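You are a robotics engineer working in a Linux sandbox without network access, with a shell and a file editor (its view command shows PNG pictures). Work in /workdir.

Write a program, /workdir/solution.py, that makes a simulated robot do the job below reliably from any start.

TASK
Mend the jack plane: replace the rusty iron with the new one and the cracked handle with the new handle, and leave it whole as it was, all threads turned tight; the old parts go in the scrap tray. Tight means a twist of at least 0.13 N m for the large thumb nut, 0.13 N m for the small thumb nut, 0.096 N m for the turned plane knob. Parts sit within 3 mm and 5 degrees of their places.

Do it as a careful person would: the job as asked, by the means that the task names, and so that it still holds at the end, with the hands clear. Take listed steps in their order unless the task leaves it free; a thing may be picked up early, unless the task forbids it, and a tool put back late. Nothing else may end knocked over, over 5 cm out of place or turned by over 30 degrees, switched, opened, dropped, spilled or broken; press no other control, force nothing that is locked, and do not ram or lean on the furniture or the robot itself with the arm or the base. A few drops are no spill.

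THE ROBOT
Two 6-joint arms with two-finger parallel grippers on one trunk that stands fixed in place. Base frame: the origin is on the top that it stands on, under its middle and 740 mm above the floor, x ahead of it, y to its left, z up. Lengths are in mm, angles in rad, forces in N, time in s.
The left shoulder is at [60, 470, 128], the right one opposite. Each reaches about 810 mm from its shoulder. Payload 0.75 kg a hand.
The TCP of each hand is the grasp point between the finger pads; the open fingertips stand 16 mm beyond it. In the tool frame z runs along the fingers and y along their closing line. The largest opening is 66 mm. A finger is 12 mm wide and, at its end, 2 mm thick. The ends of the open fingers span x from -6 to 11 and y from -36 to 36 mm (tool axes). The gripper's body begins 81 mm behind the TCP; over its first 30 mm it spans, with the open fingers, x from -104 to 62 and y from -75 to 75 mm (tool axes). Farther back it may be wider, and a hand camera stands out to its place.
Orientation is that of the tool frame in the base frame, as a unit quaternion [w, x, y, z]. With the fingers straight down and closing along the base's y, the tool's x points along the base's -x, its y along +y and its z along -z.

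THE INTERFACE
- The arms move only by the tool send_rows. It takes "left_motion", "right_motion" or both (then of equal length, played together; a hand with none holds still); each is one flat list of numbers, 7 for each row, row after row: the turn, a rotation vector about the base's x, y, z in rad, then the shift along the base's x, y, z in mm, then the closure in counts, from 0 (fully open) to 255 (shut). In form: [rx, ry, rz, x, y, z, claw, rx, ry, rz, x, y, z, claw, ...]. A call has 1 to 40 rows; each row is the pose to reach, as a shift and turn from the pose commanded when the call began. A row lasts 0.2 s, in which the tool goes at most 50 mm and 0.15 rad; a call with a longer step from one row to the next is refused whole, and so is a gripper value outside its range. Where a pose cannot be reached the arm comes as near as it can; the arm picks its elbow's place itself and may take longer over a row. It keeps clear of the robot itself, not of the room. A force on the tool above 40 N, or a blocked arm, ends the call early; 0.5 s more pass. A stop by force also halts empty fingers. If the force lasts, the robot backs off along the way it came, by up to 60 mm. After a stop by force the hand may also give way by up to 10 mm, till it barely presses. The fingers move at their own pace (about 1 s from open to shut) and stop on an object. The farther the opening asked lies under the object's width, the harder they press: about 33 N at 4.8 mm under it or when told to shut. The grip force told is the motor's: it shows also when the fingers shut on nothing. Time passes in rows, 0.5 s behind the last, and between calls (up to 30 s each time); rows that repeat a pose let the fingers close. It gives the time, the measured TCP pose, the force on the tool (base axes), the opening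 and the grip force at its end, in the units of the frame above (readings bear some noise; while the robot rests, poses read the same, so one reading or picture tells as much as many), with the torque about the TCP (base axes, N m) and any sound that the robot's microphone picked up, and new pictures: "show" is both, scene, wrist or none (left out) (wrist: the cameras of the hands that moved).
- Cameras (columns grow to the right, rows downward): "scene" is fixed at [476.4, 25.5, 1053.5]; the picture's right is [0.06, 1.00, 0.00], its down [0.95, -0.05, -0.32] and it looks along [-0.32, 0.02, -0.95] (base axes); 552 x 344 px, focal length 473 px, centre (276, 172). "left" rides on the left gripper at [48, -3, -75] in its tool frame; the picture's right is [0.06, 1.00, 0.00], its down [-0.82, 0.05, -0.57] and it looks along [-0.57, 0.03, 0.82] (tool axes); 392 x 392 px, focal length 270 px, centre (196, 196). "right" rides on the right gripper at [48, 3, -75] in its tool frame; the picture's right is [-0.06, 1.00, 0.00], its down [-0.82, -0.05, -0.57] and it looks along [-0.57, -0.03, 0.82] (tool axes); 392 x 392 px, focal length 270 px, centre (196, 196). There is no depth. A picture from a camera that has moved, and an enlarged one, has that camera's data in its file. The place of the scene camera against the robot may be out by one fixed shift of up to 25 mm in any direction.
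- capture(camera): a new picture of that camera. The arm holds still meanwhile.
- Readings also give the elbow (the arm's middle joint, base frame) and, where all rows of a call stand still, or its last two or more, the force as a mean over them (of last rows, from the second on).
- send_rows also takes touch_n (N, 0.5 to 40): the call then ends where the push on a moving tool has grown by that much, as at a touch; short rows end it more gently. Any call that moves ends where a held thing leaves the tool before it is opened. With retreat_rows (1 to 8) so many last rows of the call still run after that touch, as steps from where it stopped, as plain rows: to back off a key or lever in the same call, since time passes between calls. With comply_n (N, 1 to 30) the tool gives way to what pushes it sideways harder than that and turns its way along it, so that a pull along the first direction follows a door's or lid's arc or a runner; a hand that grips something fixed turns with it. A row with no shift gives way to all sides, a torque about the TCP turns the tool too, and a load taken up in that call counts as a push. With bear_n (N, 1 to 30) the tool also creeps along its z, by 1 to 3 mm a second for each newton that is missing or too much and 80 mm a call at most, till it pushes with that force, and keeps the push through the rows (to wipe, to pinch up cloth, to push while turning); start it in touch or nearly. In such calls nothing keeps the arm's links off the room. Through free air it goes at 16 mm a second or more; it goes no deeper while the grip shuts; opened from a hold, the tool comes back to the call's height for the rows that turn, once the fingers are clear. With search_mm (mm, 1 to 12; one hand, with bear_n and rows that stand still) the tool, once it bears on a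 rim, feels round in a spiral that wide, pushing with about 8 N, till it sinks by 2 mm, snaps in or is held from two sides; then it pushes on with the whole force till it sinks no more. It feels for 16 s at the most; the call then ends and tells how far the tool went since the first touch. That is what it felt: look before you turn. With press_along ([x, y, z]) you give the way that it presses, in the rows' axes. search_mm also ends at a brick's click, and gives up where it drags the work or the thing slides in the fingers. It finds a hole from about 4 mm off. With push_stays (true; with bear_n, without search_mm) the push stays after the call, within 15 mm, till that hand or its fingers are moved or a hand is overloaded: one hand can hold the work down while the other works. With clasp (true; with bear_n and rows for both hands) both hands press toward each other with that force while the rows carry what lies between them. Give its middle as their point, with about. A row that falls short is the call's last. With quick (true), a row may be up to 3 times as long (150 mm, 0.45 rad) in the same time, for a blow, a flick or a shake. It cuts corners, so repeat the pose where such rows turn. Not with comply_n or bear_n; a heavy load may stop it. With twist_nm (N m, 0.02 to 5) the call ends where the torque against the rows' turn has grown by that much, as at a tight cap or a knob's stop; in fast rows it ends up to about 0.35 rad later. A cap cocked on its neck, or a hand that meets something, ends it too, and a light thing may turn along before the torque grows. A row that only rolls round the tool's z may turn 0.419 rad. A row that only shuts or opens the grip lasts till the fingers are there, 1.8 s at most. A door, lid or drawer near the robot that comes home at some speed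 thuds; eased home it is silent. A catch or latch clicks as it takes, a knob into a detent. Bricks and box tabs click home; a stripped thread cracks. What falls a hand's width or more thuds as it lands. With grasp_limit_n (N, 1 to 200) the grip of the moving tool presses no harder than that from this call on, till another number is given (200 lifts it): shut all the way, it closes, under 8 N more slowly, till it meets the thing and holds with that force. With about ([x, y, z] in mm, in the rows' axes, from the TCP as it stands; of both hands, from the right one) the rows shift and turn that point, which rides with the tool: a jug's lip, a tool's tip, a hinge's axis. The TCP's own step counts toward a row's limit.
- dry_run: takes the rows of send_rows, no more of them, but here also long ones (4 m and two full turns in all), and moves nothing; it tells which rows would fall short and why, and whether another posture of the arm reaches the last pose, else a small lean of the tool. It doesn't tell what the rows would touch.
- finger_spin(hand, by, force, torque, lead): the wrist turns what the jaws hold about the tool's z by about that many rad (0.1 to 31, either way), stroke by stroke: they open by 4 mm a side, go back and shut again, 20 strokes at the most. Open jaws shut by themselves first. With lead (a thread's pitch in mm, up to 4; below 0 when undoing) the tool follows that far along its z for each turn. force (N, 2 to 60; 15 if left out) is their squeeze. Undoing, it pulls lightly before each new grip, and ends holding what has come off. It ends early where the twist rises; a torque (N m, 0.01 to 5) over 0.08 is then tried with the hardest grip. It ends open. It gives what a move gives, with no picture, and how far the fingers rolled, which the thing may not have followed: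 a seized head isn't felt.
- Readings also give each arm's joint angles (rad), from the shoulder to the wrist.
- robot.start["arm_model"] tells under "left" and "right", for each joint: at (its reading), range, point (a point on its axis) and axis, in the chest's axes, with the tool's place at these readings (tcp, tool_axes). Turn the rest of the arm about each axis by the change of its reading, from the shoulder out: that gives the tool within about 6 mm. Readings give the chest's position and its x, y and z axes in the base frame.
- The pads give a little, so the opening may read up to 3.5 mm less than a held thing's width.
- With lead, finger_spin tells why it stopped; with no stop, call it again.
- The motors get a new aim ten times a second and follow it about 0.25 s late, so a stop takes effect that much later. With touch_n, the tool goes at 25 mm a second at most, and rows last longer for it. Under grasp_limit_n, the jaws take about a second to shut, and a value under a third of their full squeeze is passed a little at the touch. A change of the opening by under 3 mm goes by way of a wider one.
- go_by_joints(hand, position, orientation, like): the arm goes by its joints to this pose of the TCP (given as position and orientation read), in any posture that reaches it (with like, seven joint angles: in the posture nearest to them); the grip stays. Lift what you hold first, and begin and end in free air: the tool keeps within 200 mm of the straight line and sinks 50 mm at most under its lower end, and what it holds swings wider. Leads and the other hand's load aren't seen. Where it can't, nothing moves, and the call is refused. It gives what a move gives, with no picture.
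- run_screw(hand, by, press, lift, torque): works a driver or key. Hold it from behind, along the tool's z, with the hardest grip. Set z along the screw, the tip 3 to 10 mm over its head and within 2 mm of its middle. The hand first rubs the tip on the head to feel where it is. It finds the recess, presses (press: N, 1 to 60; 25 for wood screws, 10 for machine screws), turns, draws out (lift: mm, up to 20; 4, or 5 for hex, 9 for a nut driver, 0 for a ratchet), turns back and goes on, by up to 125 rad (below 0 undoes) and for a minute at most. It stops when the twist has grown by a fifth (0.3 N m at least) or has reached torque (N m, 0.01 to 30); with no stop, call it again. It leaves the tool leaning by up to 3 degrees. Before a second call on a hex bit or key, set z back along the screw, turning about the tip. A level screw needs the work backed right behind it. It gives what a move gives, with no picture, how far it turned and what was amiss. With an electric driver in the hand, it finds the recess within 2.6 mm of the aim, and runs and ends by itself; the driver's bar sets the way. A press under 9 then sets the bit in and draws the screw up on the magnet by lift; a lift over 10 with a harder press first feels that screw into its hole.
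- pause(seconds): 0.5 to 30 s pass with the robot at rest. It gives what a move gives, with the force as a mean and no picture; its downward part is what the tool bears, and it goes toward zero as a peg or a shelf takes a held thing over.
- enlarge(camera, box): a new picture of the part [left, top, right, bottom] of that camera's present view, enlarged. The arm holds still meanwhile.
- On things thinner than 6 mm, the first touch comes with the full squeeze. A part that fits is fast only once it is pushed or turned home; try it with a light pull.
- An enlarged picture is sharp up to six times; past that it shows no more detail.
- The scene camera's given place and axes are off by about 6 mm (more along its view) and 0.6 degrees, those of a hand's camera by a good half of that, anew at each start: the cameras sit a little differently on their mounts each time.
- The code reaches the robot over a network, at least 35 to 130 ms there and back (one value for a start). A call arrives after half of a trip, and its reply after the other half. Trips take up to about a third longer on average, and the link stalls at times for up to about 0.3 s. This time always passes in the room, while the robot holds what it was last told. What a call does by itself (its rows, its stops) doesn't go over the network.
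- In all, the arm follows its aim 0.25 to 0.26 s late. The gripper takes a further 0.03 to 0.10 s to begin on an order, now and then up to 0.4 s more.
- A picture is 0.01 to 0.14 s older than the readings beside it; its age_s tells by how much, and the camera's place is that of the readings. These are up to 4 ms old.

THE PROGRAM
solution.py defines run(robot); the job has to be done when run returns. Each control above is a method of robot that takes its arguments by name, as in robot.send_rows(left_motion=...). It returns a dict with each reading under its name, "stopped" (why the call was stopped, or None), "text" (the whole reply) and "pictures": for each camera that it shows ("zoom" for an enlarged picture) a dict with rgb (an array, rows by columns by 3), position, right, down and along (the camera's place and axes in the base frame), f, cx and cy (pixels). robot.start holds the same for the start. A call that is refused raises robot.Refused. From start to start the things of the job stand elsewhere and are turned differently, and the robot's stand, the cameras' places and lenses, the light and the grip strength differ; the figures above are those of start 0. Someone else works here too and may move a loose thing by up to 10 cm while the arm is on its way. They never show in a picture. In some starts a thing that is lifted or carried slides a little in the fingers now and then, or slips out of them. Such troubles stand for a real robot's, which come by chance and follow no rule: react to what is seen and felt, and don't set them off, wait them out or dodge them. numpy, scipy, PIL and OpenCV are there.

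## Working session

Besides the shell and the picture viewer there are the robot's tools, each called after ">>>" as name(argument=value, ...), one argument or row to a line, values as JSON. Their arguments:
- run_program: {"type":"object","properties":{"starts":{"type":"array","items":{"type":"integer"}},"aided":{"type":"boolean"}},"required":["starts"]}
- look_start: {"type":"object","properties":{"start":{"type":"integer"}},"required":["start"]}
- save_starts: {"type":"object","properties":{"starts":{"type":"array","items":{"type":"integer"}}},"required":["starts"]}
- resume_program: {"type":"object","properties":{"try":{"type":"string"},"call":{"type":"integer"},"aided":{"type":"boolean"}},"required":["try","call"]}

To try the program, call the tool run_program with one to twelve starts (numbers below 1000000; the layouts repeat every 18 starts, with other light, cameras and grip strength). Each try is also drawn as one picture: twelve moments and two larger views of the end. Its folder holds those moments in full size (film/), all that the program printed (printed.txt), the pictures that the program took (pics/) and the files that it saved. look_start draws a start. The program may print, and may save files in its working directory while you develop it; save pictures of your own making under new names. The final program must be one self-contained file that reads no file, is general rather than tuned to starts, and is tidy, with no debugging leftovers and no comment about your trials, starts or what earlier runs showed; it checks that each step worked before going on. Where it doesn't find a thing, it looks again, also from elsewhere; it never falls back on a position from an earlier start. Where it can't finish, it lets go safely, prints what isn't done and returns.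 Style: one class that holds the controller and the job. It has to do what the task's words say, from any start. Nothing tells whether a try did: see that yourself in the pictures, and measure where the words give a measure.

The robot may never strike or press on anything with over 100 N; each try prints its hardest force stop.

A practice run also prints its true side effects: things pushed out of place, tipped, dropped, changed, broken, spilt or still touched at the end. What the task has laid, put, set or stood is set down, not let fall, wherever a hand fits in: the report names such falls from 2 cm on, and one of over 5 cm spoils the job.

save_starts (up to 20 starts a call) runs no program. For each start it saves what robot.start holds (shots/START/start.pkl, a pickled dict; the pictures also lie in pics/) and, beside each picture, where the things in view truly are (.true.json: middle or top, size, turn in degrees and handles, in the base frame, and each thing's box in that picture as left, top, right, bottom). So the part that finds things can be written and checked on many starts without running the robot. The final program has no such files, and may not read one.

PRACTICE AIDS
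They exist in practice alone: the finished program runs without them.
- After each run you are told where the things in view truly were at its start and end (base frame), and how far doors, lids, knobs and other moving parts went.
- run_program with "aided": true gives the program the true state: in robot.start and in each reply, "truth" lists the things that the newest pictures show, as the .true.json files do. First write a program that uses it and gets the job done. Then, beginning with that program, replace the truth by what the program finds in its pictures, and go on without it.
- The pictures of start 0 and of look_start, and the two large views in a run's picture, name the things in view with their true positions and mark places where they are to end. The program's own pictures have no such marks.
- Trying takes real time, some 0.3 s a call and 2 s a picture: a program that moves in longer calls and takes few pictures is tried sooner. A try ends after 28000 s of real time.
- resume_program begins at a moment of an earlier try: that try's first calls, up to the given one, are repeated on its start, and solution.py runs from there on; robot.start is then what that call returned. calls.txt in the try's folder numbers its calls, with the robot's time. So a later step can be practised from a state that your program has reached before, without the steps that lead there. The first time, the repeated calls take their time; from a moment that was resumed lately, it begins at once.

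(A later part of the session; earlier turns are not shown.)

```bash
cd /workdir && cat src/0_head.py src/a_geom.py src/b_parts.py
```

```text
"""Mends the jack plane: new iron, new handle, all threads tight, the old parts in the scrap tray."""
from collections import Counter
from functools import partial
from itertools import accumulate, product

import cv2
import numpy as np
from numpy.linalg import inv, norm
from scipy.spatial import Delaunay, cKDTree
from scipy.spatial.transform import Rotation

PLAIN, RED, WOOD, BRASS, GREY, RUST, STEEL, HOLE, MAT, DARK, PALE, ASH = range(12)
EDGE_SLACK = 2.5
FINGERTIP, PAD_MIDDLE = 16.0, 3.4
HANDS = ("left", "right")


# --------------------------------------------------------------------------- poses
def pose(shift=(0, 0, 0), yaw=0.0, pitch=0.0, roll=0.0):
    """A 4 x 4 pose from a shift (mm) and turns about z, y and x (degrees)."""
    out = np.eye(4)
    out[:3, :3] = Rotation.from_euler("ZYX", [yaw, pitch, roll], degrees=True).as_matrix()
    out[:3, 3] = shift
    return out


def nudge(step):
    """The pose for a rotation vector followed by a shift (six numbers)."""
    out = np.eye(4)
    out[:3, :3] = Rotation.from_rotvec(step[:3]).as_matrix()
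    out[:3, 3] = step[3:]
    return out


def turn_of(matrix):
    return Rotation.from_matrix(matrix[:3, :3]).as_rotvec()


def step_of(matrix):
    return np.r_[turn_of(matrix), matrix[:3, 3]]


def moved(matrix, points):
    return np.asarray(points, float) @ matrix[:3, :3].T + matrix[:3, 3]


def unit(vectors):
    vectors = np.asarray(vectors, float)
    return vectors / (norm(vectors, axis=-1, keepdims=True) + 1e-12)


def heading(matrix):
    return np.degrees(np.arctan2(matrix[1, 0], matrix[0, 0]))


def tilt(matrix):
    return np.degrees(np.arccos(np.clip(matrix[2, 2], -1, 1)))


# --------------------------------------------------------------------------- meshes
def loft(rings, tone, crease=32.0):
    """A solid through rings of equally many points: its edges, their faces' normals, its triangles."""
    rings = np.asarray(rings, float)
    ahead = np.roll(rings, -1, axis=1)
    sides = unit(np.cross(ahead[1:] - rings[:-1], rings[1:] - ahead[:-1]))
    ends = unit(np.cross(rings, ahead).sum(axis=1))
    count = rings.shape[1]
    faces = np.concatenate([np.tile(-ends[0], (1, count, 1)), sides, np.tile(ends[-1], (1, count, 1))])
    if ends[0] @ (rings[-1].mean(axis=0) - rings[0].mean(axis=0)) < 0:
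        faces = -faces
    triangles = [np.stack([rings[:-1], ahead[:-1], ahead[1:]], axis=2).reshape(-1, 3, 3),
                 np.stack([rings[:-1], ahead[1:], rings[1:]], axis=2).reshape(-1, 3, 3)]
    facing = [faces[1:-1].reshape(-1, 3)] * 2
    for ring, face in ((rings[0], faces[0, 0]), (rings[-1], faces[-1, 0])):
        flat = np.delete(ring, np.argmax(abs(face)), axis=1).astype(np.float32)
        inner = [t for t in Delaunay(flat, qhull_options="QJ").simplices
                 if cv2.pointPolygonTest(flat, tuple(map(float, flat[t].mean(axis=0))), False) > 0]
        triangles.append(ring[np.array(inner)])
        facing.append(np.tile(face, (len(inner), 1)))

    def both(round_it, along_it):
        return np.concatenate([round_it.reshape(-1, 3), along_it.reshape(-1, 3)])

    one, two = both(faces[:-1], np.roll(faces[1:-1], 1, axis=1)), both(faces[1:], faces[1:-1])
    return {"a": both(rings, rings[:-1]), "b": both(ahead, rings[1:]), "one": one, "two": two,
            "sharp": (one * two).sum(axis=1) < np.cos(np.radians(crease)), "tone": np.full(len(one), tone),
            "triangles": np.concatenate(triangles), "facing": np.concatenate(facing),
            "paint": np.full(sum(map(len, triangles)), tone)}


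def prism(profile, left, right, tone, fillet=0.0):
    """An (x, z) profile drawn out along y, its edges rounded by the fillet."""
    profile = np.asarray(profile, float)
    if not fillet:
        return loft([np.insert(profile, 1, y, axis=1) for y in (left, right)], tone)
    before, after = unit(profile - np.roll(profile, 1, axis=0)), unit(np.roll(profile, -1, axis=0) - profile)
    profile = np.stack([profile - fillet * before, profile + fillet * (after - before) / 4,
                        profile + fillet * after], axis=1).reshape(-1, 2)
    inward = unit(np.roll(profile, -1, axis=0) - np.roll(profile, 1, axis=0)) @ [[0, 1], [-1, 0]]
    inward *= np.sign(cv2.contourArea(profile.astype(np.float32), True))
    steps = ((0.8, left), (0.25, left + 0.3 * fillet), (0, left + fillet),
             (0, right - fillet), (0.25, right - 0.3 * fillet), (0.8, right))
    return loft([np.insert(profile + inset * fillet * inward, 1, y, axis=1) for inset, y in steps], tone, 179)


def block(x, y, z, tone):
    return prism([(x[0], z[0]), (x[1], z[0]), (x[1], z[1]), (x[0], z[1])], y[0], y[1], tone)


def circle(radius, z, count=24):
    angles = np.arange(count) * 2 * np.pi / count
    radius = radius * 2 / (1 + np.cos(np.pi / count))
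    return np.stack([radius * np.cos(angles), radius * np.sin(angles), np.full(count, z)], axis=1)


def lathe(profile, tone, count=24, crease=60.0):
    """A (radius, z) profile turned about z."""
    return loft([circle(radius, z, count) for radius, z in profile], tone, crease)


def mark(points, normal, tone):
    """A closed line drawn on a face."""
    points = np.asarray(points, float)
    normals = np.tile(np.asarray(normal, float), (len(points), 1))
    return {"a": points, "b": np.roll(points, -1, axis=0), "one": normals, "two": normals,
            "sharp": np.ones(len(points), bool), "tone": np.full(len(points), tone),
            "triangles": np.zeros((0, 3, 3)), "facing": np.zeros((0, 3)), "paint": np.zeros(0, int)}


def placed(mesh, matrix):
    out = dict(mesh)
    for key in ("a", "b", "triangles"):
        out[key] = moved(matrix, mesh[key])
    for key in ("one", "two", "facing"):
        out[key] = mesh[key] @ matrix[:3, :3].T
    return out


def joined(*meshes):
    return {key: np.concatenate([mesh[key] for mesh in meshes]) for key in meshes[0]}


def skin(mesh, spacing):
    """Points strewn over the mesh about so far apart, with their normals and tones."""
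    first, second, third = mesh["triangles"].transpose(1, 0, 2)
    areas = np.cumsum(norm(np.cross(second - first, third - first), axis=1) / 2)
    which = np.searchsorted(areas, np.arange(0.5, areas[-1] / spacing ** 2) * spacing ** 2 % areas[-1])
    shares = np.arange(len(which))[:, None] * [0.754878, 0.569840] % 1
    shares = np.where(shares.sum(axis=1, keepdims=True) > 1, 1 - shares, shares)
    points = first[which] + shares[:, :1] * (second - first)[which] + shares[:, 1:] * (third - first)[which]
    return {"points": points, "facing": mesh["facing"][which], "paint": mesh["paint"][which]}


# --------------------------------------------------------------------------- pictures
def camera_pose(picture):
    out = np.eye(4)
    axes = np.array([picture["right"], picture["down"], picture["along"]], float).T
    out[:3, :3] = Rotation.from_matrix(axes).as_matrix()
    out[:3, 3] = picture["position"]
    return out


def pixels(picture, points):
    """Columns and rows of points given in the camera's frame."""
    depth = np.maximum(points[..., 2:], 1.0)
    return points[..., :2] / depth * picture["f"] + [picture["cx"] - 0.5, picture["cy"] - 0.5]


def within(picture, places, margin=2):
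    rows, columns = picture["rgb"].shape[:2]
    return ((places >= margin) & (places <= [columns - 1 - margin, rows - 1 - margin])).all(axis=-1)


def sampled(image, places):
    flat = places.reshape(len(places), -1, 2).astype(np.float32)
    values = cv2.remap(image, flat, None, cv2.INTER_LINEAR, borderMode=cv2.BORDER_REPLICATE)
    return values.reshape(places.shape[:-1] + image.shape[2:])


def hidden(points, mesh, slack=0.4):
    """Which points lie behind the mesh; both are given in the camera's frame."""
    corners = mesh["triangles"][(mesh["facing"] * mesh["triangles"][:, 0]).sum(axis=1) < 0]
    corners = corners[abs(np.linalg.det(corners)) > 1e-3]
    if not len(corners) or not len(points):
        return np.zeros(len(points), bool)
    weights = np.linalg.inv(corners).astype(np.float32)
    a, b, c = (points.astype(np.float32) @ weights[:, :, k].T for k in range(3))
    behind = a + b + c > 1 + slack / np.maximum(points[:, 2:], 1)
    return ((a >= 0) & (b >= 0) & (c >= 0) & behind).any(axis=1)


def outline(picture, mesh, view, cover=None, spacing=4.0, most=900):
    """Points on the edges of the mesh that the picture shows, with the edges' numbers and normals in it."""
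    seen = placed(mesh, view)
    one, two = (seen["one"] * seen["a"]).sum(axis=1) < 0, (seen["two"] * seen["a"]).sum(axis=1) < 0
    edges = np.flatnonzero((one != two) | (mesh["sharp"] & one))
    a, b = seen["a"][edges], seen["b"][edges]
    depth = np.maximum((a[:, 2] + b[:, 2]) / 2, 60)
    lengths = norm(np.cross(b - a, unit(a + b)), axis=1) * picture["f"] / depth
    ends = np.cumsum(lengths)
    along = np.arange(spacing / 2, ends[-1], spacing)
    which = np.searchsorted(ends, along)
    share = 1 - (ends[which] - along) / lengths[which]
    points = a[which] + share[:, None] * (b - a)[which]
    keep = np.flatnonzero((points[:, 2] > 20) & within(picture, pixels(picture, points)))
    keep = keep[::1 + len(keep) // (2 * most)]
    keep = keep[~hidden(points[keep], seen if cover is None else joined(seen, cover))]
    which, share, points = which[keep], share[keep], points[keep]
    places = pixels(picture, points)
    normals = unit(pixels(picture, points + 0.1 * unit(b - a)[which]) - places) @ [[0, 1], [-1, 0]]
    outward = pixels(picture, points + 0.1 * unit(seen["one"] + seen["two"])[edges[which]]) - places
    normals *= np.where((normals * outward).sum(axis=1) < 0, -1, 1)[:, None]
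    return {"points": points, "places": places, "normals": normals, "edges": edges[which], "share": share,
            "rim": (one != two)[edges[which]]}


def edge_peaks(picture, line, reach):
    """Colour steps across an outline within so many pixels: their offsets and weights."""
    if "soft" not in picture:
        picture["soft"] = cv2.GaussianBlur(np.sqrt(picture["rgb"].astype(np.float32) * 255), (0, 0), 0.7)
    offsets = np.arange(-np.ceil(reach) - 2, np.ceil(reach) + 3)
    across = line["places"][:, None] + offsets[None, :, None] * line["normals"][:, None]
    aside = (line["normals"] @ [[0, 1], [-1, 0]])[:, None] * 1.5
    colours = sum(sampled(picture["soft"], across + k * aside) for k in (-1, 0, 1)) / 3
    slope = norm(colours[:, 2:] - colours[:, :-2], axis=2) / 2
    low, middle, high = slope[:, :-2], slope[:, 1:-1], slope[:, 2:]
    peak = (middle >= low) & (middle > high) & within(picture, across[:, 2:-2], 1)
    place = offsets[2:-2] + 0.5 * (low - high) / np.minimum(low - 2 * middle + high, -1e-3) * peak
    return place, peak * np.clip((middle - 2.5) / 9, 0, 1) * (0.6 + 0.4 * middle / (middle.max(axis=1)[:, None] + 1e-6))


def edge_slopes(picture, line, view):
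    """How far each outline point moves along its normal for a small step of the mesh in its own frame."""
    points, normals = line["points"], line["normals"]
    pull = np.c_[normals, -(normals * points[:, :2]).sum(axis=1) / points[:, 2]] * picture["f"] / points[:, 2:]
    pull = pull @ view[:3, :3]
    return np.c_[np.cross(moved(inv(view), points), pull), pull]


def fit_edges(pictures, mesh, view, spread, cover=None, reaches=(8, 4, 2), centre=None):
    """Lays the mesh on the edges in pictures taken from one place.

    view is the mesh's pose in the camera's frame, spread the covariance of its step from centre and
    reaches the search widths in pixels of the first picture. Gives the view, the share of outline that
    found an edge and the view's covariance."""
    centre = view if centre is None else centre
    prior, share, stiffness = inv(spread), 0.0, inv(spread)
    for reach in reaches:
        sets = []
        for picture in pictures:
            line = outline(picture, mesh, view, cover)
            zoom = picture["f"] / pictures[0]["f"]
            if len(line["points"]) > 5:
                sets.append((edge_slopes(picture, line, view), *edge_peaks(picture, line, reach * zoom), zoom))
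        if not sets:
            return view, 0.0, spread
        start, step = step_of(inv(centre) @ view), np.zeros(6)
        for width in np.geomspace(reach / 2, reach / 4, 6):
            stiffness, push, found = prior.copy(), -prior @ (start + step), []
            for slopes, offsets, weights, zoom in sets:
                sigma = max(width * zoom, 0.7)
                misses = offsets - (slopes @ step)[:, None]
                likely = weights * np.exp(-0.5 * (misses / sigma) ** 2)
                total = likely.sum(axis=1)
                trust = total / (total + 0.15)
                scale = trust / (EDGE_SLACK * sigma) ** 2
                stiffness += slopes.T @ (slopes * scale[:, None])
                push += slopes.T @ (scale * (likely * misses).sum(axis=1) / (total + 1e-9))
                found.append(total > 0.15)
            step += np.linalg.solve(stiffness, push)
            share = np.concatenate(found).mean()
        view = view @ nudge(step)
    return view, share, inv(stiffness)


def camera_spread(view, degrees, mm):
    """The covariance of a mesh's step, for a camera that is unsure by so much about its own axes."""
    slopes = np.transpose([step_of(inv(view) @ nudge(step) @ view) for step in np.eye(6) * 1e-4]) / 1e-4
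    return slopes @ np.diag(np.r_[np.radians(degrees) * np.ones(3), mm * np.ones(3)] ** 2) @ slopes.T


def own_spread(place, degrees, mm):
    """The covariance of the step of a thing at that place, unsure by so much about the base's axes."""
    axes = np.kron(np.eye(2), place[:3, :3].T)
    return axes @ np.diag(np.r_[np.radians(degrees) * np.ones(3), mm * np.ones(3)] ** 2) @ axes.T


def best_fit(picture, mesh, centre, spread, cover=None, starts=1):
    """The best of so many fits that begin round the centre, each searching as widely as the spread asks."""
    line = outline(picture, mesh, centre, cover)
    if len(line["points"]) < 20:
        return centre, 0.0, spread
    slopes = edge_slopes(picture, line, centre)
    doubt = np.sqrt(np.percentile(((slopes @ spread) * slopes).sum(axis=1), 80))
    reaches = [reach for reach in (16, 8) if reach < 4 * doubt] + [4, 2]
    steps = np.random.default_rng(0).multivariate_normal(np.zeros(6), spread, starts)
    steps[:2] = 0
    fits = [fit_edges([picture], mesh, centre @ nudge(step), spread, cover, (4, 2) if k == 1 else reaches, centre)
            for k, step in enumerate(steps)]
    return max(fits, key=lambda fit: fit[1])


# --------------------------------------------------------------------------- the things (mm)
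UP, DOWN = (0, 0, 1), (0, 0, -1)
STUD, ROD, KNOB, RAMP = -16.3, 97.7, -120.3, 12.0


def body_mesh():
    """The bare plane: its origin is the middle of the sole, and x runs from the toe to the heel."""
    wall = [(-150, 0), (150, 0), (150, 7.6), (13.3, 10.3), (-14.6, 21.1), (-41.1, 26.3), (-60.2, 26.3),
            (-80.6, 22.1), (-105.4, 10.1), (-150, 7.1)]
    return joined(prism(wall, 24.6, 28, STEEL), prism(wall, -28, -24.6, STEEL),
                  block((-150, 150), (-24.6, 24.6), (0, 5.6), PLAIN),
                  prism([(-51, 5.6), (20.3, 5.6), (20.3, 21.3), (-51, 6.2)], -24.5, 24.5, PLAIN),
                  placed(lathe([(3, 12), (3, 50.3), (1.9, 52)], PLAIN, 12, 50), pose((STUD, 0, 0))),
                  placed(lathe([(3, 6), (3, 106.3), (1.9, 108)], PLAIN, 12, 50), pose((ROD, 0, 0))))


def knob_mesh():
    return lathe([(14, 0), (13.9, 3), (10.1, 10), (9.3, 14), (11, 20), (18.7, 32), (20.15, 38), (17.5, 46),
                  (10.7, 50), (5, 51)], WOOD, 32)


def iron_mesh(tone):
    blade = prism([(-60, -2), (60, -2), (60, 2), (-51, 2), (-60, -1.7)], -23.7, 23.7, tone)
    return joined(blade, mark(circle(4, 2.05), UP, HOLE), mark([(-51, -23.7, 2.02), (-51, 23.7, 2.02)], UP, PLAIN))


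def cap_mesh():
    mesh = prism([(-42.7, -9.6), (29.7, 6.5), (30.1, 16.8), (17.9, 24.2), (-14.5, 24.4), (-29.9, 11.3),
                  (-42.8, -6.3)], -21.85, 21.85, RED)
    mesh["sharp"][:] = True
    return joined(mesh, mark(circle(4, 24.5), UP, HOLE),
                  placed(mark(circle(4, -0.2), DOWN, HOLE), pose(pitch=-12.5)))


def nut_mesh(radius, collar):
    return joined(lathe([(collar, 0), (collar, 4.2)], BRASS),
                  lathe([(radius, 4.2), (radius, 12.6), (radius - 0.7, 13.5)], BRASS),
                  mark(circle(radius - 0.5, 13.4), UP, HOLE), mark(circle(3.1, 13.55), UP, HOLE),
                  mark(circle(3.1, -0.05), DOWN, HOLE))


def handle_mesh(tone):
    profile = [(-39.4, 0), (39, 0), (40.1, 8), (28.5, 15.8), (14.5, 71.4), (15.8, 79.6), (28.1, 87.2), (29.1, 93.4),
               (-17.2, 94.1), (-23.2, 85.8), (-21.9, 68.4), (-11.7, 25.7), (-19.5, 15.1), (-39, 11.6)]
    return joined(prism(profile, -11.9, 11.9, tone, 1.1), mark(circle(4, 94), UP, HOLE))


def rest_mesh():
    """The rest, in the frame of the iron that lies on it."""
    return joined(block((-39, -31), (-25, 85), (-14, -2), GREY), block((31, 39), (-25, 85), (-14, -2), GREY))


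def tray_mesh():
    walls = [block((-85, 85), (y - 1.5, y + 1.5), (4, 28), GREY) for y in (-108.5, 108.5)]
    walls += [block((x - 1.5, x + 1.5), (-107, 107), (4, 28), GREY) for x in (-83.5, 83.5)]
    return joined(block((-85, 85), (-110, 110), (0, 4), GREY), *walls)


def stand_mesh(margin=0):
    """The robot's trunk and the feet of its arms, with the margin that the controller keeps round these."""
    trunk = loft([circle(radius, z) + (x, 0, 0) for radius, x, z in
                  ((46, 0, 0), (46, 0, 45), (40, 0, 46), (40, 0, 100), (26, -4, 101), (26, -105, 500))], DARK)
    foot = lathe([(105 + margin, 0), (105 + margin, 22 + 2.3 * margin), (65 + margin, 23 + 2.3 * margin),
                  (65 + margin, 90 + margin), (50, 170)], DARK)
    return joined(trunk, placed(foot, pose((60, 470, 0))), placed(foot, pose((60, -470, 0))))


def finger_mesh(opening):
    sections = ((15.2, 8.4, -1.5, 0, 1.8), (0, 11.4, -6.9, 1.44, 8.6), (-30, 17.4, -17.8, 4.4, 21.8),
                (-50, 21, -25, 6.4, 31))
    return joined(*[loft([[(x, side * (opening / 2 + y), z) for x, y in ((near, inner), (far, inner), (far, outer),
                                                                          (near, outer))]
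                          for z, near, far, inner, outer in sections], DARK, 179) for side in (1, -1)])


def gripping(shift, yaw=0.0, lean=0.0):
    """The tool's pose with its fingertips at a point: straight down, then leant about the closing line."""
    return pose(shift, yaw, lean) @ np.diag([-1.0, 1, -1, 1]) @ pose((0, 0, -FINGERTIP))


def grips_across(shift, leans):
    """Grips that close along the part's y, with the camera on either side, and what speaks against each."""
    return [(gripping(shift, yaw, lean if yaw == 0 else -lean) @ pose((-PAD_MIDDLE, 0, 0)), cost)
            for lean, cost in leans for yaw in (0, 180)]


def grips_by_waist():
    """Grips that close across a handle's waist, from all sides: with them a handle that lies is stood up."""
    return [(pose((1.5, 0, 45), 0, -13.7) @ gripping((0, 0, slide), yaw, side * lean) @ pose((-PAD_MIDDLE, 0, 4)), 3.0)
            for yaw, side, lean, slide in product((90, -90), (1, -1), (30, 45, 60, 75, 90, 135), (0, 7, -10))]


def grips_round(height):
    return [(gripping((0, 0, height), yaw), 0.0) for yaw in range(0, 360, 20)]


IRON_SEAT = pose((STUD - 0.4, 0, 15.5), 0, -RAMP)
SLANTS = ((45, 4), (-45, 4), (135, 4), (-135, 4))
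NUT = {"lying": pose(), "weight": 0.4, "torque": 0.13,
       "grips": grips_round(2.5) + grips_across((0, 0, 8), ((90, 4), (-90, 4), *SLANTS))
       + [(gripping((0, 0, 11), yaw, 180), 4) for yaw in range(0, 360, 45)]}
ON_REST = pose((0, 0, 14))
IRON = {"seat": IRON_SEAT, "lying": pose((0, 0, 2)), "width": 47.4, "entry": 39.5, "weight": 1.74,
        "grips": grips_across((47.5, 0, -6), ((0, 0), (-12, 0.3))) + grips_across((47.5, 0, -1.2), ((0, 2),))
        + grips_across((0, 0, -6), ((0, 3), (15, 3.2), (-15, 3.2)))
        + [grip for x in (0, -20, 20, -45, -54, 54) for grip in grips_across((x, 0, -1.2), ((0, 4 + abs(x) / 40),))]}
HANDLE = {"seat": pose((ROD, 0, 6)), "lying": pose(), "width": 23.8, "waist": 40.3, "entry": 102, "weight": 0.7,
          "grips": grips_across((0, 0, 66), ((0, 0), (20, 0.6), (-20, 0.6))) + grips_by_waist()}
PARTS = {
    "large nut": {**NUT, "mesh": nut_mesh(14.9, 9.2), "seat": pose((STUD, 0, 43)), "width": 29.6, "entry": 9},
    "small nut": {**NUT, "mesh": nut_mesh(11, 8.2), "seat": pose((ROD, 0, 100)), "width": 22, "entry": 8},
    "knob": {"mesh": knob_mesh(), "seat": pose((KNOB, 0, 6)), "width": 40, "grips": grips_round(32), "torque": 0.096},
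    "cap": {"mesh": cap_mesh(), "seat": pose((STUD, 0, 17.8)), "lying": pose((0, 0, 0.1), 0, 12.5), "width": 43.7,
            "waist": 23.6, "entry": 34.5, "weight": 3.0,
            "grips": grips_across((-2, 0, 11), ((0, 0), (20, 3), (-20, 3), (160, 4), (-160, 4), *SLANTS))
            + [grip for x, z in ((-2, 16), (-20, 8), (15, 13)) for grip in grips_across((x, 0, z), ((0, 3.5), *SLANTS))]
            + [(pose((5, 0, 12.5), 0, -6, roll) @ gripping((0, 0, 6), yaw, lean) @ pose((-PAD_MIDDLE, 0, 0)), 4)
               for roll, yaw, lean in product((90, -90), (0, 180), (0, 35, -35, 50, -50))]},
    "rusty iron": {**IRON, "mesh": iron_mesh(RUST)},
    "new iron": {**IRON, "mesh": iron_mesh(STEEL)},
    "cracked handle": {**HANDLE, "mesh": handle_mesh(ASH)},
    "new handle": {**HANDLE, "mesh": handle_mesh(WOOD)},
}
MESHES = {"plane": body_mesh(), "tray": tray_mesh(), "rest": rest_mesh(), "stand": stand_mesh(),
          **{name: part["mesh"] for name, part in PARTS.items()}}
SKINS = {name: skin(stand_mesh(22), 12.0) if name == "stand" else skin(mesh, 4.0) for name, mesh in MESHES.items()}
FOOTPRINTS = {name: SKINS[name]["points"][::len(SKINS[name]["points"]) // 60] for name in PARTS}


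def resting(name):
    """The ways in which a thing may rest on the bench, the usual one first."""
    if name not in PARTS:
        return [pose()]
    if "iron" in name:
        return [PARTS[name]["lying"]]
    turns = [pose(pitch=90), pose(pitch=-90)] if "nut" in name else [pose(roll=90), pose(roll=-90)]
    turns = [pose(pitch=88)] * (name == "cap") + turns + [pose(roll=180)]
    return [PARTS[name]["lying"], *(pose((0, 0, -moved(turn, MESHES[name]["a"])[:, 2].min())) @ turn for turn in turns)]


def posture(name, place):
    """The way of resting that is nearest to that place, and by how many degrees it is off."""
    rest = min(resting(name), key=lambda rest: tilt(place @ inv(rest)))
    return rest, tilt(place @ inv(rest))


def levelled(name, place, floor=0.0):
    """The nearest place at which a thing rests flat on a floor at that height."""
    rest = posture(name, place)[0]
    return pose((*place[:2, 3], floor), heading(place @ inv(rest))) @ rest


def span(name, grip):
    """A part's width between the fingers."""
    return PARTS[name]["waist" if "waist" in PARTS[name] and abs(grip[1, 1]) < 0.5 else "width"]


def landing(name, target, grip):
    """The tool's pose for setting a part down at the target, raised where the fingertips would touch first."""
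    tips = moved(target @ grip, [(x, y, FINGERTIP) for x in (-2, 8) for y in (-30, 30)])[:, 2].min()
    floor = min(moved(target, MESHES[name]["a"])[:, 2].min(), 4)
    return pose((0, 0, max(floor + 2 - tips, 0))) @ target @ grip


# --------------------------------------------------------------------------- the arms
STIFFNESS = 1000 * np.array([43, 265, 227, 10, 37, 10.4])
HAND_BOXES = (((-28, -76, -118), (28, 76, -81)), ((-104, -27, -160), (0, 27, -93)), ((0, -16, -105), (63, 16, -69)),
              ((-45, -45, -250), (45, 45, -100)))
HAND_CORNERS = np.array([corner for box in HAND_BOXES for corner in product(*zip(*box))] + [(0, 0, FINGERTIP)])


def arm_of(model, chest):
    """The six turning joints of an arm in the base frame, with the first and the last counted alike on both arms."""
    used = [k for k, axis in enumerate(model["axis"]) if norm(axis) > 0.5]
    axes = unit(np.array(model["axis"])[used])
    tool = pose(np.add(model["tcp"], chest))
    tool[:3, :3] = Rotation.from_matrix(np.transpose(model["tool_axes"])).as_matrix()
    signs = np.sign([-axes[0, 2], 1, 1, 1, 1, -axes[5] @ tool[:3, 2]])
    axes *= signs[:, None]
    return {"used": used, "signs": signs, "at": signs * np.array(model["at"])[used], "tool": tool, "axes": axes,
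            "range": np.sort(signs[:, None] * np.array(model["range"])[used]), "elbow room": 25,
            "points": np.array(model["point"])[used] + chest, "cross": np.cross(np.eye(3), axes[:, None])}


def forward(arm, joints):
    """The tool's pose, and how it turns and shifts with each joint."""
    angles = (joints - arm["at"])[:, None, None]
    turns = np.eye(3) + np.sin(angles) * arm["cross"] + (1 - np.cos(angles)) * (arm["cross"] @ arm["cross"])
    links = np.tile(np.eye(4), (6, 1, 1))
    links[:, :3, :3], links[:, :3, 3] = turns, arm["points"] - np.einsum("kij,kj->ki", turns, arm["points"])
    frames = np.array(list(accumulate(links, np.matmul)))
    tool = frames[-1] @ arm["tool"]
    axes = np.einsum("kij,kj->ki", frames[:, :3, :3], arm["axes"])
    points = np.einsum("kij,kj->ki", frames[:, :3, :3], arm["points"]) + frames[:, :3, 3]
    return tool, np.c_[axes, np.cross(axes, tool[:3, 3] - points)].T


def bent(arm, joints, errors):
    """The tool's true pose, given the errors: joint offsets, sag, the tool's seat and the shoulder's place."""
    slopes = forward(arm, joints)[1]
    tool = forward(arm, joints + errors[:6] + errors[6:12] * slopes[5] / 400)[0] @ nudge(errors[12:18])
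    tool[:3, 3] += errors[18:]
    return tool, slopes


def gap(start, end):
    """The turn and the shift, in base axes, that lead from one pose to another."""
    return np.r_[turn_of(end[:3, :3] @ start[:3, :3].T), end[:3, 3] - start[:3, 3]]


def leeway(arm, joints):
    """How far a posture keeps from the limits of the joints and of the elbow's room, in tenths of a rad or in cm."""
    slopes = forward(arm, joints)[1]
    elbow_out = np.cross(slopes[3:, 1] - slopes[3:, 2], slopes[:3, 1])[1] * np.sign(arm["points"][1, 1])
    angle = min(*(joints - arm["range"][:, 0]), *(arm["range"][:, 1] - joints), joints[4] - 0.27)
    return min(10 * angle, (arm["elbow room"] - elbow_out) / 10)


def backward(arm, goal, errors, near=None):
    """The joint angles that bring the tool to the goal, or None; the last joint may stop a little short."""
    out = goal[:3, 3] - 200 * goal[:3, 2] - arm["points"][1]
    if not 150 < norm(out) < 596:
        return None
    if near is None:
        joints = np.array([-np.arctan2(out[1], out[0]), 0.2, 1.5, 0, 1.4, 0])
        joints[5] = -np.radians(heading(inv(forward(arm, joints)[0]) @ goal))
    else:
        joints = np.array(near)
    for _ in range(25):
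        tool, slopes = bent(arm, joints, errors)
        step = np.linalg.solve(slopes, gap(tool, goal))
        joints += step / max(1, abs(step).max() / 0.6)
        if abs(step).max() < 1e-4:
            angle = (joints[5] + np.pi) % (2 * np.pi) - np.pi
            joints[5] = np.clip(angle, *(arm["range"][5] + (0.03, -0.03)))
            return joints if leeway(arm, joints) > 0.2 and abs(angle - joints[5]) < 0.08 else None
    return None


def friction(arm, joints):
    """How far the aim must lead each joint to move it down (first row) or up (second row)."""
    reach = abs(forward(arm, joints)[1][5, 1])
    return np.array([[-3.5, -5 - 0.078 * reach, -11.5, -1.5, -2.2, -3], [3, -5, 0, 1.5, 2.2, 3]]) / 1000


def quietest_step(slopes, miss):
    """The step of some of the joints that leaves the least miss, given that each moved joint scatters."""
    steps = [np.linalg.lstsq(slopes * chosen, miss, rcond=None)[0] * chosen
             for chosen in np.array(list(product((0, 1), repeat=6)))[1:]]
    scatter = (0.0016 * norm(slopes, axis=0)) ** 2
    return min(steps, key=lambda step: norm(slopes @ step - miss) ** 2 + scatter @ (step != 0))


def hand_gaps(points, opening):
    """The least distance of points, given in the tool's frame, from the fingers and from the rest of the hand."""
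    x, y, z = points[:, 0], abs(points[:, 1]), points[:, 2]
    back = FINGERTIP - z
    fingers = np.max([-back, -81 - z, opening / 2 - y, 0.92 * (y - opening / 2 - 2.5 - 0.42 * back),
                      x - 9 - 0.19 * back, 0.94 * (-x - 3 - 0.34 * back)], axis=0)
    return fingers.min(initial=99), min(box_gap(points, low, high) for low, high in HAND_BOXES)


def box_gap(points, low, high):
    beyond = np.maximum(np.subtract(low, points), np.subtract(points, high))
    return (norm(np.maximum(beyond, 0), axis=1) + np.minimum(beyond.max(axis=1), 0)).min(initial=99)
```

```bash
cd /workdir && cat src/c_find.py && sed -n 1,300p src/d_job.py
```

```text
# --------------------------------------------------------------------------- finding things
NEUTRAL = np.array([0.095, 0.045])  # log(red / green) and log(blue / green) of grey, against the mat
HUES = {MAT: -NEUTRAL, RED: np.array([0.8, -0.1]), WOOD: np.array([0.36, -0.32]), RUST: np.array([0.42, -0.22]),
        BRASS: np.array([0.17, -0.4])}
CELL = 5.0
GRID = np.stack(np.meshgrid(np.arange(-260, 500, CELL), np.arange(-620, 620, CELL), indexing="ij"), axis=-1)


def fit_mount(shots, mount):
    """The camera's pose on the tool that best explains pictures of the fingers at known openings."""
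    sets, centre, best = [], inv(mount), (mount, 0.0)
    for picture, opening in shots:
        mesh = finger_mesh(opening)
        tips = np.minimum(mesh["a"][:, 2], mesh["b"][:, 2]) > -31
        mesh.update({key: mesh[key][tips] for key in ("a", "b", "one", "two", "sharp", "tone")})
        sets.append((dict(picture, rgb=picture["rgb"][:round(picture["cy"] + 0.24 * picture["f"])]), mesh))
    for shift in product((0, -3, 3), (0, -3, 3), (0, -6, 6)):
        view, spread, shares = pose(shift) @ centre, camera_spread(centre, 0.35, (2.5, 2.5, 5)), []
        for picture, mesh in sets:
            view, share, spread = fit_edges([picture], mesh, view, spread, None, (8, 4, 2), None if shares else centre)
            shares.append(share)
        best = max(best, (inv(view), np.mean(shares)), key=lambda fit: fit[1])
        if best[1] > 0.97:
            break
    return best


def silhouette(picture, mesh, margin=0, tone=None):
    """The pixels that a mesh in the camera's frame covers, or only its faces of one tone, with a margin."""
    mask = np.zeros(picture["rgb"].shape[:2], np.uint8)
    shown = (mesh["triangles"][..., 2].min(axis=1) > 5) & ((mesh["paint"] == tone) | (tone is None))
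    for corners in pixels(picture, mesh["triangles"][shown]):
        cv2.fillConvexPoly(mask, np.clip(corners, -9000, 9000).round().astype(np.int32), 1)
    return cv2.dilate(mask, np.ones((2 * margin + 1,) * 2, np.uint8)) > 0


def from_above(picture, camera, image, height=0.0):
    """An image of the picture's size laid on the grid at that height; zero where the camera sees it badly or not."""
    points = np.dstack([GRID, np.full(GRID.shape[:2], height)])
    seen = moved(inv(camera), points)
    places = pixels(picture, seen)
    steep = norm(points[..., :2] - camera[:2, 3], axis=2) < 2.2 * (camera[2, 3] - height)
    return sampled(image.astype(np.float32), places) * (within(picture, places) & (seen[..., 2] > 20) & steep)


def tone_maps(picture, camera, blind):
    """How well each pixel suits each tone, from 0 to 1. The greenest of the bench near the robot is the mat."""
    logs = np.log(cv2.GaussianBlur(picture["rgb"].astype(np.float32), (0, 0), 0.9) + 4)
    colours = np.dstack([logs[..., 0] - logs[..., 1], logs[..., 2] - logs[..., 1], logs[..., 1]])
    bench = from_above(picture, camera, ~blind & (colours[..., 2] > 3.6)) * (norm(GRID / (1, 1.7), axis=2) < 360) > 0.99
    samples = np.stack([from_above(picture, camera, colours[..., k])[bench] for k in range(3)], axis=1)
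    samples = samples if len(samples) > 20 else colours.reshape(-1, 3)
    redness = samples @ (2, 1, 0)
    colours -= np.median(samples[redness <= np.percentile(redness, 8) + 0.08], axis=0)
    chroma, brightness = colours[..., :2] - NEUTRAL, colours[..., 2]
    maps = {}
    for tone, hue in HUES.items():
        depth = np.clip(chroma @ hue / (hue @ hue), 0.6, 1.4)[..., None]
        maps[tone] = np.exp(-(norm(chroma - depth * hue, axis=2) / (0.06 + 0.07 * norm(hue))) ** 4)
    colourless = norm(chroma, axis=2) < 0.17
    maps[MAT] *= (chroma @ unit(NEUTRAL) < -0.5 * norm(NEUTRAL)) & (logs.min(axis=2) < 5.46)
    maps[GREY] = colourless * (1 - maps[MAT]) * (brightness > -1)
    maps[STEEL] = maps[GREY] * np.clip(2 + 3 * brightness, 0, 1)
    maps[ASH] = maps[GREY] * np.clip(chroma @ (20, -20) - 0.1, 0, 1)
    maps[PALE] = maps[GREY] * (brightness > 0.3)
    maps[DARK] = maps[PLAIN] = colourless * np.clip(-1 - 5 * brightness, 0, 1)
    return {tone: suits.astype(np.float16) for tone, suits in maps.items()}


def probes(mesh):
    """Points, tones and weights by which to spot a thing from above: some on each of its tones, some round it."""
    surface = skin(mesh, 3.0)
    points, paint = surface["points"], surface["paint"]
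    near = cKDTree(points[:, :2]).query(points[:, :2], 12)[1]
    shown = paint[near[np.arange(len(points)), points[near, 2].argmax(axis=1)]] == paint
    groups = [(points[shown & (paint == tone)], tone) for tone in set(paint[shown])]
    groups = [(group[::1 + len(group) // 60], tone) for group, tone in groups if len(group) > 30 and tone != PLAIN]
    around = (points[::7, None, :2] + circle(11, 0, 8)[:, :2]).reshape(-1, 2)
    around = around[cKDTree(points[:, :2]).query(around)[0] > 9]
    weights = [0.65 / len(groups)] * len(groups) + [0.35]
    groups.append((np.c_[around, np.zeros(len(around))][::1 + len(around) // 60], MAT))
    return [(point, tone, weight / len(group)) for (group, tone), weight in zip(groups, weights) for point in group]


def sightings(picture, camera, evidence, mesh, yaws):
    """The places where the tones speak most for a mesh that rests on the bench, with their scores."""
    marks, layers, scores = probes(mesh), {}, []
    for yaw in yaws:
        score, turn = np.zeros(GRID.shape[:2], np.float32), pose(yaw=yaw)[:2, :3] / CELL
        for point, tone, weight in marks:
            key = tone, round(point[2] / 8)
            if key not in layers:
                layer = from_above(picture, camera, evidence[tone], 8.0 * key[1])
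                layer = (layer + cv2.dilate(layer, np.ones((3, 3)))) / 2
                layers[key] = np.pad(np.minimum(layer, 0.3 if tone == MAT else 1), 40)
            row, column = np.round(turn @ point + 40).astype(int)
            score += weight * layers[key][row:row + len(score), column:column + score.shape[1]]
        scores.append(score)
    scores, found = np.array(scores), []
    for _ in range(4):
        turn, row, column = np.unravel_index(scores.argmax(), scores.shape)
        found.append((scores.max(), pose((*GRID[row, column], 0), yaws[turn])))
        alike = abs((yaws - yaws[turn] + 180) % 360 - 180) < 35
        scores[alike, max(row - 5, 0):row + 6, max(column - 5, 0):column + 6] = -1
    return found


def coverage(views, surface, places):
    """How much a surface covers, at each of many places, of what speaks for it in the views, less what is against."""
    total = 0
    for picture, camera, evidence in views:
        seen = (inv(camera) @ places)[:, :3].transpose(0, 2, 1)
        points = surface["points"] @ seen[:, :3] + seen[:, 3:]
        areas = np.maximum(-(surface["facing"] @ seen[:, :3] * unit(points)).sum(axis=2), 0)
        spots = pixels(picture, points)
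        total += (areas * sampled(evidence, spots) * within(picture, spots)).mean(axis=1)
    lowest = (places[:, 2, :3] @ surface["points"].T).min(axis=1) + places[:, 2, 3]
    return total + 0.02 * np.minimum(lowest + 3, 0)


def climb(score, places, widths, radius):
    """Steps each of the places uphill in the score, and drops the worst and the alike on the way; the best first."""
    dice = np.random.default_rng(0)
    for width in widths:
        ways = np.linalg.qr(dice.normal(size=(6, 6)))[0] * width * np.repeat((1, 0.7 * radius), 3)
        steps = np.array([nudge(way) for way in (np.zeros(6), *ways, *-ways)])
        scores = np.array([score(places @ step) for step in steps])
        places = (places @ steps[scores.argmax(axis=0)])[np.argsort(-scores.max(axis=0))]
        alike = np.einsum("aij,bij->ab", places[:, :3, :3], places[:, :3, :3]) > 2.93
        places = places[~np.tril(alike, -1).any(axis=1)][:len(places) * 7 // 8 + 2]
    return places


def tumbles(views, surface, allowed):
    """Distinct places, in any posture, at which a surface best covers its tone in views from several sides."""
    middle, heights = surface["points"].mean(axis=0), np.arange(5, 110, 10)
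    surface = dict(surface, points=surface["points"] - middle)
    score, radius = partial(coverage, views, surface), norm(surface["points"], axis=1).mean()
    votes = np.array([sum(cv2.GaussianBlur(from_above(picture, camera, np.maximum(evidence, -0.1), height), (0, 0),
                                           0.5 * radius / CELL) for picture, camera, evidence in views) * allowed
                      for height in heights])
    level, row, column = np.unravel_index(votes.argmax(), votes.shape)
    places = np.tile(pose((*GRID[row, column], heights[level])), (300, 1, 1))
    places[:, :3, :3] = Rotation.from_quat(np.random.default_rng(0).normal(size=(300, 4))).as_matrix()
    places = climb(score, places, np.geomspace(0.5, 0.1, 20), radius)
    halves = [np.eye(4), *(nudge(np.r_[np.pi * axis, 0, 0, 0]) for axis in np.linalg.svd(surface["points"])[2])]
    places = np.array([place @ half for place in places[:8] for half in halves])
    return climb(score, places, np.geomspace(0.25, 0.02, 30), radius)[:10] @ pose(-middle)


def likeness(picture, evidence, mesh):
    """How well the tones in and round its silhouette bear out a mesh in the camera's frame, from -1 to 1."""
    tones = set(mesh["paint"])
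    inside = silhouette(picture, mesh)
    agreed = np.max([np.where(silhouette(picture, mesh, 0, tone), evidence[tone], -1) for tone in tones], axis=0)
    beside = silhouette(picture, mesh, 6) & ~silhouette(picture, mesh, 2)
    if not inside.any() or not beside.any():
        return -1.0
    unlike = np.where(evidence[MAT] > 0, 1, -np.max([np.maximum(evidence[tone], 0) for tone in tones], axis=0))
    framed = within(picture, pixels(picture, mesh["a"])).mean()
    return framed * (0.6 * agreed[inside].mean() + 0.4 * unlike[beside].mean())


# --------------------------------------------------------------------------- the job
ARM_SPREAD = np.r_[[0.014] * 3, [0.05] * 3, [0.01] * 6, [0.005] * 3, [1.5] * 6]
ARM_DRIFT = np.r_[[0.002] * 3, [0.004] * 3, np.zeros(15)]
REACH_DRIFT = np.r_[np.zeros(18), 1, 1, 2.5]
STILL = np.array([0.6, 0.6, 0.8, 1.2, 1.2, 4]) / 1000
OPEN, GAPE = 66.0, 13.0
TURNS, PITCH = 6.0, 1.0
FAINT = {"tray": 0.1, "cracked handle": 0.18}
OUTLOOKS = ((300, 410, 90), (270, 120, 80), (180, 210, -150), (290, 120, -150), (290, 330, 180))
DETOURS = ((0, 0), (50, 0), (0, 70), (-50, 0), (100, 0), (60, 150))
SHOULDERS = {"left": (60, 470), "right": (60, -470)}
PARKED = {"left": gripping((310, 430, 300)), "right": gripping((310, -430, 300))}


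class PlaneMender:
    """Moves the arms, keeps track of the things and of the arms' errors, and does the job."""

    def __init__(self, robot):
        self.robot, self.now = robot, robot.start
        self.arms = {hand: arm_of(robot.start["arm_model"][hand], robot.start["chest position"]) for hand in HANDS}
        self.aims = {hand: self.joints(hand) for hand in HANDS}
        self.leads = {hand: np.zeros((2, 6)) for hand in HANDS}
        self.claws = dict.fromkeys(HANDS, 0.0)
        self.mounts = {hand: inv(forward(self.arms[hand], self.joints(hand))[0])
                       @ camera_pose(robot.start["pictures"][hand]) for hand in HANDS}
        self.errors = {hand: np.zeros(21) for hand in HANDS}
        self.looked = dict(self.aims)
        self.slots = {name: 42 + 6 * k + np.arange(6) for k, name in enumerate(MESHES)}
        self.slots.update(left=np.arange(21), right=21 + np.arange(21))
        self.spread = np.diag(np.r_[ARM_SPREAD, ARM_SPREAD, np.zeros(6 * len(MESHES))] ** 2)
        self.places = {"stand": pose()}
        self.fitted = {"knob", "rusty iron", "cap", "large nut", "cracked handle", "small nut"}
        self.held, self.lost, self.failures = {}, set(), Counter()
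        self.pictures, self.bare = [], np.zeros(GRID.shape[:2], bool)
        self.margins = np.full(GRID.shape[:2], 99.0, np.float32)
        self.adrift = dict.fromkeys(HANDS, True)
        self.busy = None
        self.turns = {"large nut": 0.0, "small nut": 0.0, "knob": 0.0}

    # ----------------------------------------------------------------------- readings
    def joints(self, hand):
        """The joint angles, refined by the finer reading of the tool's place."""
        joints = self.arms[hand]["signs"] * np.array(self.now[hand + "_joint angles"])[self.arms[hand]["used"]]
        tool, slopes = forward(self.arms[hand], joints)
        miss = self.now[hand + "_position"] - tool[:3, 3]
        return joints + slopes[3:].T @ np.linalg.solve(slopes[3:] @ slopes[3:].T + 2e4 * np.eye(3), miss)

    def tool(self, hand, joints=None):
        return bent(self.arms[hand], self.joints(hand) if joints is None else joints, self.errors[hand])[0]

    def opening(self, hand):
        return self.now[hand + "_gripper_width"]

    def force(self, hand):
        return norm(self.now[hand + "_contact_force"])

    def solve(self, hand, goal, near=None):
        return backward(self.arms[hand], goal, self.errors[hand], near)

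    def reach(self, hand, goal, near=None):
        joints = self.solve(hand, goal, near)
        if joints is None:
            raise RuntimeError(f"the {hand} arm cannot reach its goal")
        return joints

    def dipped(self, hand, joints, depth):
        """The joint angles after the shoulder alone has lowered the tool by so much."""
        return joints - np.eye(6)[1] * depth / forward(self.arms[hand], joints)[1][5, 1]

    def place_of(self, name):
        for hand, (held, grip) in self.held.items():
            if held == name:
                return self.tool(hand) @ grip
        return self.places["plane"] @ PARTS[name]["seat"] if name in self.fitted else self.places[name]

    # ----------------------------------------------------------------------- moving
    def edges(self, hand, joints):
        """The aims at which the joints come to rest at these angles, on their way down and on their way up."""
        edges = joints + friction(self.arms[hand], joints) + self.leads[hand]
        if hand in self.held:
            name, grip = self.held[hand]
            tool, slopes = forward(self.arms[hand], joints)
            weight = np.array([0, 0, PARTS[name]["weight"]])
            edges += np.r_[np.cross(tool[:3, :3] @ grip[:3, 3], weight), weight] @ slopes / STIFFNESS
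        return edges

    def send(self, hand, aims, **options):
        """Sends aims for the joints as rows of the tool; tells whether they ran on without the twist asked for."""
        for first in range(0, len(aims), 40):
            origin = forward(self.arms[hand], self.aims[hand])[0]
            rows = [np.r_[gap(origin, forward(self.arms[hand], aim)[0]), self.claws[hand]]
                    for aim in aims[first:first + 40]]
            self.now = self.robot.send_rows(**{hand + "_motion": np.ravel(rows).tolist()}, **options)
            self.aims[hand] = aims[first:first + 40][-1]
            stop = self.now["stopped"] or "out of reach" in self.now["text"] and "fell short of its way"
            if stop:
                self.aims[hand], self.adrift[hand] = self.joints(hand), True
                if "twist_nm" in options and "torque grew" in stop:
                    return False
                raise RuntimeError(f"the {hand} arm {stop}")
        return True

    def play(self, hand, path, pace=40.0, relax=True, **options):
        """Takes the joints through the path, each led by as much as its friction needs, and then eases the lead."""
        last, aims = self.joints(hand), [self.aims[hand]]
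        for joints in path:
            down, up = self.edges(hand, joints)
            moving = abs(joints - last) > STILL
            aim = np.where(moving, np.where(joints > last, up, down), aims[-1])
            last = np.where(moving, joints, last)
            sweep = forward(self.arms[hand], (aim + aims[-1]) / 2)[1] @ (aim - aims[-1])
            count = int(np.ceil(max(norm(sweep[3:]) / pace, norm(sweep[:3]) * 340 / pace, 0.5)))
            aims.extend(np.linspace(aims[-1], aim, count + 1)[1:])
        aims += aims[-1:] * 2 + [self.edges(hand, last).mean(axis=0) if relax else aims[-1]]
        self.send(hand, aims[1:], **options)

    def line(self, hand, start, goal, spacing):
        """The joint angles along the straight way from the start angles to the goal, or None."""
        origin = self.tool(hand, start)
        way, path = gap(origin, goal), [start]
        for share in np.linspace(0, 1, 2 + int(max(norm(way[3:]), 340 * norm(way[:3])) / spacing))[1:]:
            between = nudge(np.r_[share * way[:3], 0, 0, 0]) @ origin
            between[:3, 3] = origin[:3, 3] + share * way[3:]
            path.append(self.solve(hand, between, path[-1]))
            if path[-1] is None or abs(path[-1] - path[-2]).max() > 1:
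                return None
        return path[1:]

    def glide(self, hand, goal, pace=15.0, **options):
        path = self.line(hand, self.joints(hand), goal, 0.8 * pace)
        if path is None:
            raise RuntimeError(f"the {hand} arm cannot reach its goal")
        self.play(hand, path, pace, **options)

    def settle(self, hand, goal, tolerance=0.6, point=(0, 0, FINGERTIP), tries=7):
        """Trims the tool's pose in free air with the fewest joints that will do, and learns their friction.

        The tolerance holds sideways for that point of the tool's frame. Tells whether it was met."""
        scale = 1 / np.r_[np.radians([0.9, 0.9, 1.0]), 1, 1, 2.5] / tolerance
        for attempt in range(tries + 1):
            joints, tool = self.joints(hand), self.tool(hand)
            miss = scale * gap(tool @ pose(point), goal @ pose(point))
            if max(norm(miss[:3]), norm(miss[3:5]), abs(miss[5])) < 1:
                return True
            if attempt == tries or self.force(hand) > 15:
                return False
            slopes = forward(self.arms[hand], joints)[1]
            slopes[3:] += np.cross(slopes[:3].T, tool[:3, :3] @ point).T
            step = quietest_step(slopes * scale[:, None], miss)
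            self.play(hand, [joints + step], 25)
            short = np.clip(joints + step - self.joints(hand), -0.006, 0.006)
            self.leads[hand] = np.clip(self.leads[hand] + 0.5 * short * [step < -STILL, step > STILL], -0.02, 0.02)

    def anchor(self, hand):
        """Makes the robot's own aim, which a stop leaves unknown, agree with the one kept here."""
        self.aims[hand], self.adrift[hand] = self.edges(hand, self.joints(hand)).mean(axis=0), False
        tool = forward(self.arms[hand], self.aims[hand])[0]
        x, y, z, w = Rotation.from_matrix(tool[:3, :3]).as_quat().tolist()
        self.now = self.robot.go_by_joints(hand=hand, position=tool[:3, 3].tolist(), orientation=[w, x, y, z],
                                           like=self.now[hand + "_joint angles"])

    def ease(self, hand):
        """Lets the arm stay where it has got to, so that it no longer presses."""
        self.send(hand, [self.edges(hand, self.joints(hand)).mean(axis=0)] * 2)

    def set_opening(self, hand, width, **options):
        self.claws[hand] = float(np.clip(255 * (1 - width / OPEN), 0, 255))
        self.send(hand, [self.aims[hand]], **options)

    # ----------------------------------------------------------------------- keeping clear
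    def obstacles(self, without=()):
        names = [name for name in (*self.places, *(self.fitted if "plane" in self.places else ())) if name not in without]
        return np.concatenate([moved(self.place_of(name), SKINS[name]["points"]) for name in names])

    def clearance(self, tool, opening, points, load=None):
        """The room that the hand and its load have among the points and over the bench."""
        points = moved(inv(tool), points[norm(points - tool[:3, 3] + 70 * tool[:3, 2], axis=1) < 240])
        fingers, body = hand_gaps(points, opening)
        corners = moved(tool, HAND_CORNERS)
        room = min(fingers, body - 4, corners[:, 2].min(), 560 - abs(corners[:, 1]).max())
        if load is not None:
            shape = SKINS[load[0]]["points"]
            room = min(room, box_gap(moved(inv(load[1]), points), shape.min(axis=0), shape.max(axis=0)),
                       moved(tool @ load[1], shape)[:, 2].min())
        return room

    def margin(self, points):
        """How far points lie inside the bench's mat, seen from above."""
        return sampled(self.margins, ((points[..., :2] - GRID[0, 0]) / CELL)[..., ::-1])

    def trespass(self, tool):
        """How far the hand reaches into what may stand beyond the mat and lean away from it, such as the leaflet."""
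        corners = moved(tool, HAND_CORNERS)
        return np.max((15 - self.margin(corners) - corners[:, 2] / 2.2) * (corners[:, 2] < 300), initial=0)

    def travel(self, hand, goal):
        """Brings the tool to the goal by the lowest way that keeps clear of everything, and a load over the mat."""
        if self.busy not in (None, hand):
            self.park(self.busy)
        self.busy = hand
        start, end = self.joints(hand), self.reach(hand, goal)
        points, load = self.obstacles(), self.held.get(hand)

        def room(joints):
            return self.clearance(self.tool(hand, joints), self.opening(hand), points, load)

        def stray(joints):
            tool = self.tool(hand, joints)
            return self.trespass(tool), max(70 - self.margin(tool[None, :3, 3])[0], 0) / 2 if load else 0

        def raised(joints, height):
            tool = self.tool(hand, joints)
            for rise in np.linspace(max(height - tool[2, 3], 0), 0, 5):
                way = self.line(hand, joints, pose((0, 0, rise)) @ tool, 30) if rise > 5 else []
                if way is not None:
                    return [joints] + way

        wanted, ways = min(25, room(start) - 2, room(end) - 2), []
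        allowed = np.maximum(stray(start), stray(end)) + 5
        low = load or norm((goal - self.tool(hand))[:2, 3]) < 40
        for height, (ahead, aside) in product((0, 150, 190, 230, 270) if low else (150, 190, 230, 270, 100), DETOURS):
            up, down = raised(start, height), raised(end, height)[::-1]
            middle = (up[-1] + down[0]) / 2
            via = pose((ahead, aside * np.sign(SHOULDERS[hand][1]), 0)) @ self.tool(hand, middle)
            via[2, 3] = max(via[2, 3], height)
            middle = self.solve(hand, via, middle)
            if middle is not None and abs(2 * middle - up[-1] - down[0]).max() < 2:
                count = 2 + int(abs(up[-1] - down[0]).max() / 0.16)
                across = [*np.linspace(up[-1], middle, count)[1:], *np.linspace(middle, down[0], count)[1:]]
                least = min(map(room, up + across + down))
                beyond = np.maximum(np.max(list(map(stray, across)), axis=0) - allowed, 0).sum()
                if least >= min(wanted, 6):
                    ways.append((min(least - wanted, 0) - beyond - 15 * (height == 100), up[1:], across, down[1:]))
                if ways and ways[-1][0] == 0:
                    break
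        if not ways:
            raise RuntimeError(f"the {hand} arm has no clear way")
        _, up, across, down = max(ways, key=lambda way: way[0])
        self.leads[hand] *= 0.8
        self.play(hand, up + up[-1:] + across + down, 30 if load else 40)

    def park(self, hand):
        self.travel(hand, PARKED[hand])
        self.busy = None

    def roll(self, hand, angle, rate=0.36, **options):
        """Turns only the last joint to that angle; tells whether it got there without the twist asked for."""
        turn = np.r_[0, 0, 0, 0, 0, angle - self.aims[hand][5]]
        aims = list(np.linspace(self.aims[hand], self.aims[hand] + turn, 2 + int(abs(turn[5]) / rate))[1:])
        return self.send(hand, aims + aims[-1:] * 2, **options)

    # ----------------------------------------------------------------------- seeing
    def photo(self, hand):
        """A picture from a hand's camera, with the state of that arm."""
        self.send(hand, [self.aims[hand]], show="wrist")
        return dict(self.now["pictures"][hand], hand=hand, joints=self.joints(hand), opening=self.opening(hand))

    def camera(self, picture):
        return self.tool(picture["hand"], picture["joints"]) @ self.mounts[picture["hand"]]

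    def calibrate(self, hand):
        """Finds the hand camera's true seat from the outlines of the fingers; tells whether that worked."""
        shots = []
        for width in (20, 42, OPEN):
            self.set_opening(hand, width)
            shots.append((self.photo(hand), self.opening(hand)))
        mount, share = fit_mount(shots, self.mounts[hand])
        if share > 0.8:
            self.mounts[hand] = mount
        return share > 0.8

    def assume(self, name, place, degrees, mm):
        """Starts afresh with a loose thing at a place, unsure by so much about the base's axes."""
        slots = self.slots[name]
        self.places[name] = place
        self.fitted.discard(name)
        self.spread[slots, :] = self.spread[:, slots] = 0
        self.spread[np.ix_(slots, slots)] = own_spread(place, degrees, mm)

    def whole(self, name, without=None):
        """A thing's mesh with the parts that are fitted to it."""
        parts = sorted(self.fitted - {without}) if name == "plane" else []
        return joined(MESHES[name], *[placed(MESHES[part], pose((0, 0, self.slack(part))) @ PARTS[part]["seat"])
                                      for part in parts])

    def slack(self, name):
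        """How far a nut has been run up its bolt."""
        return PITCH * np.clip(self.turns.get(name, 0), 0, TURNS)

    def cover(self, picture, name):
        """What may hide a thing in a picture, in the camera's frame: the fingers, the load and tall things."""
        hand, camera = picture["hand"], self.camera(picture)
        meshes = [placed(finger_mesh(picture["opening"]), inv(self.mounts[hand]))]
        if hand in self.held and self.held[hand][0] != name:
            meshes.append(placed(MESHES[self.held[hand][0]], inv(self.mounts[hand]) @ self.held[hand][1]))
        if name in self.places:
            meshes += [placed(self.whole(other), inv(camera) @ place) for other, place in self.places.items()
                       if other not in (name, "tray", "rest") and norm((place - self.places[name])[:2, 3]) < 170]
```

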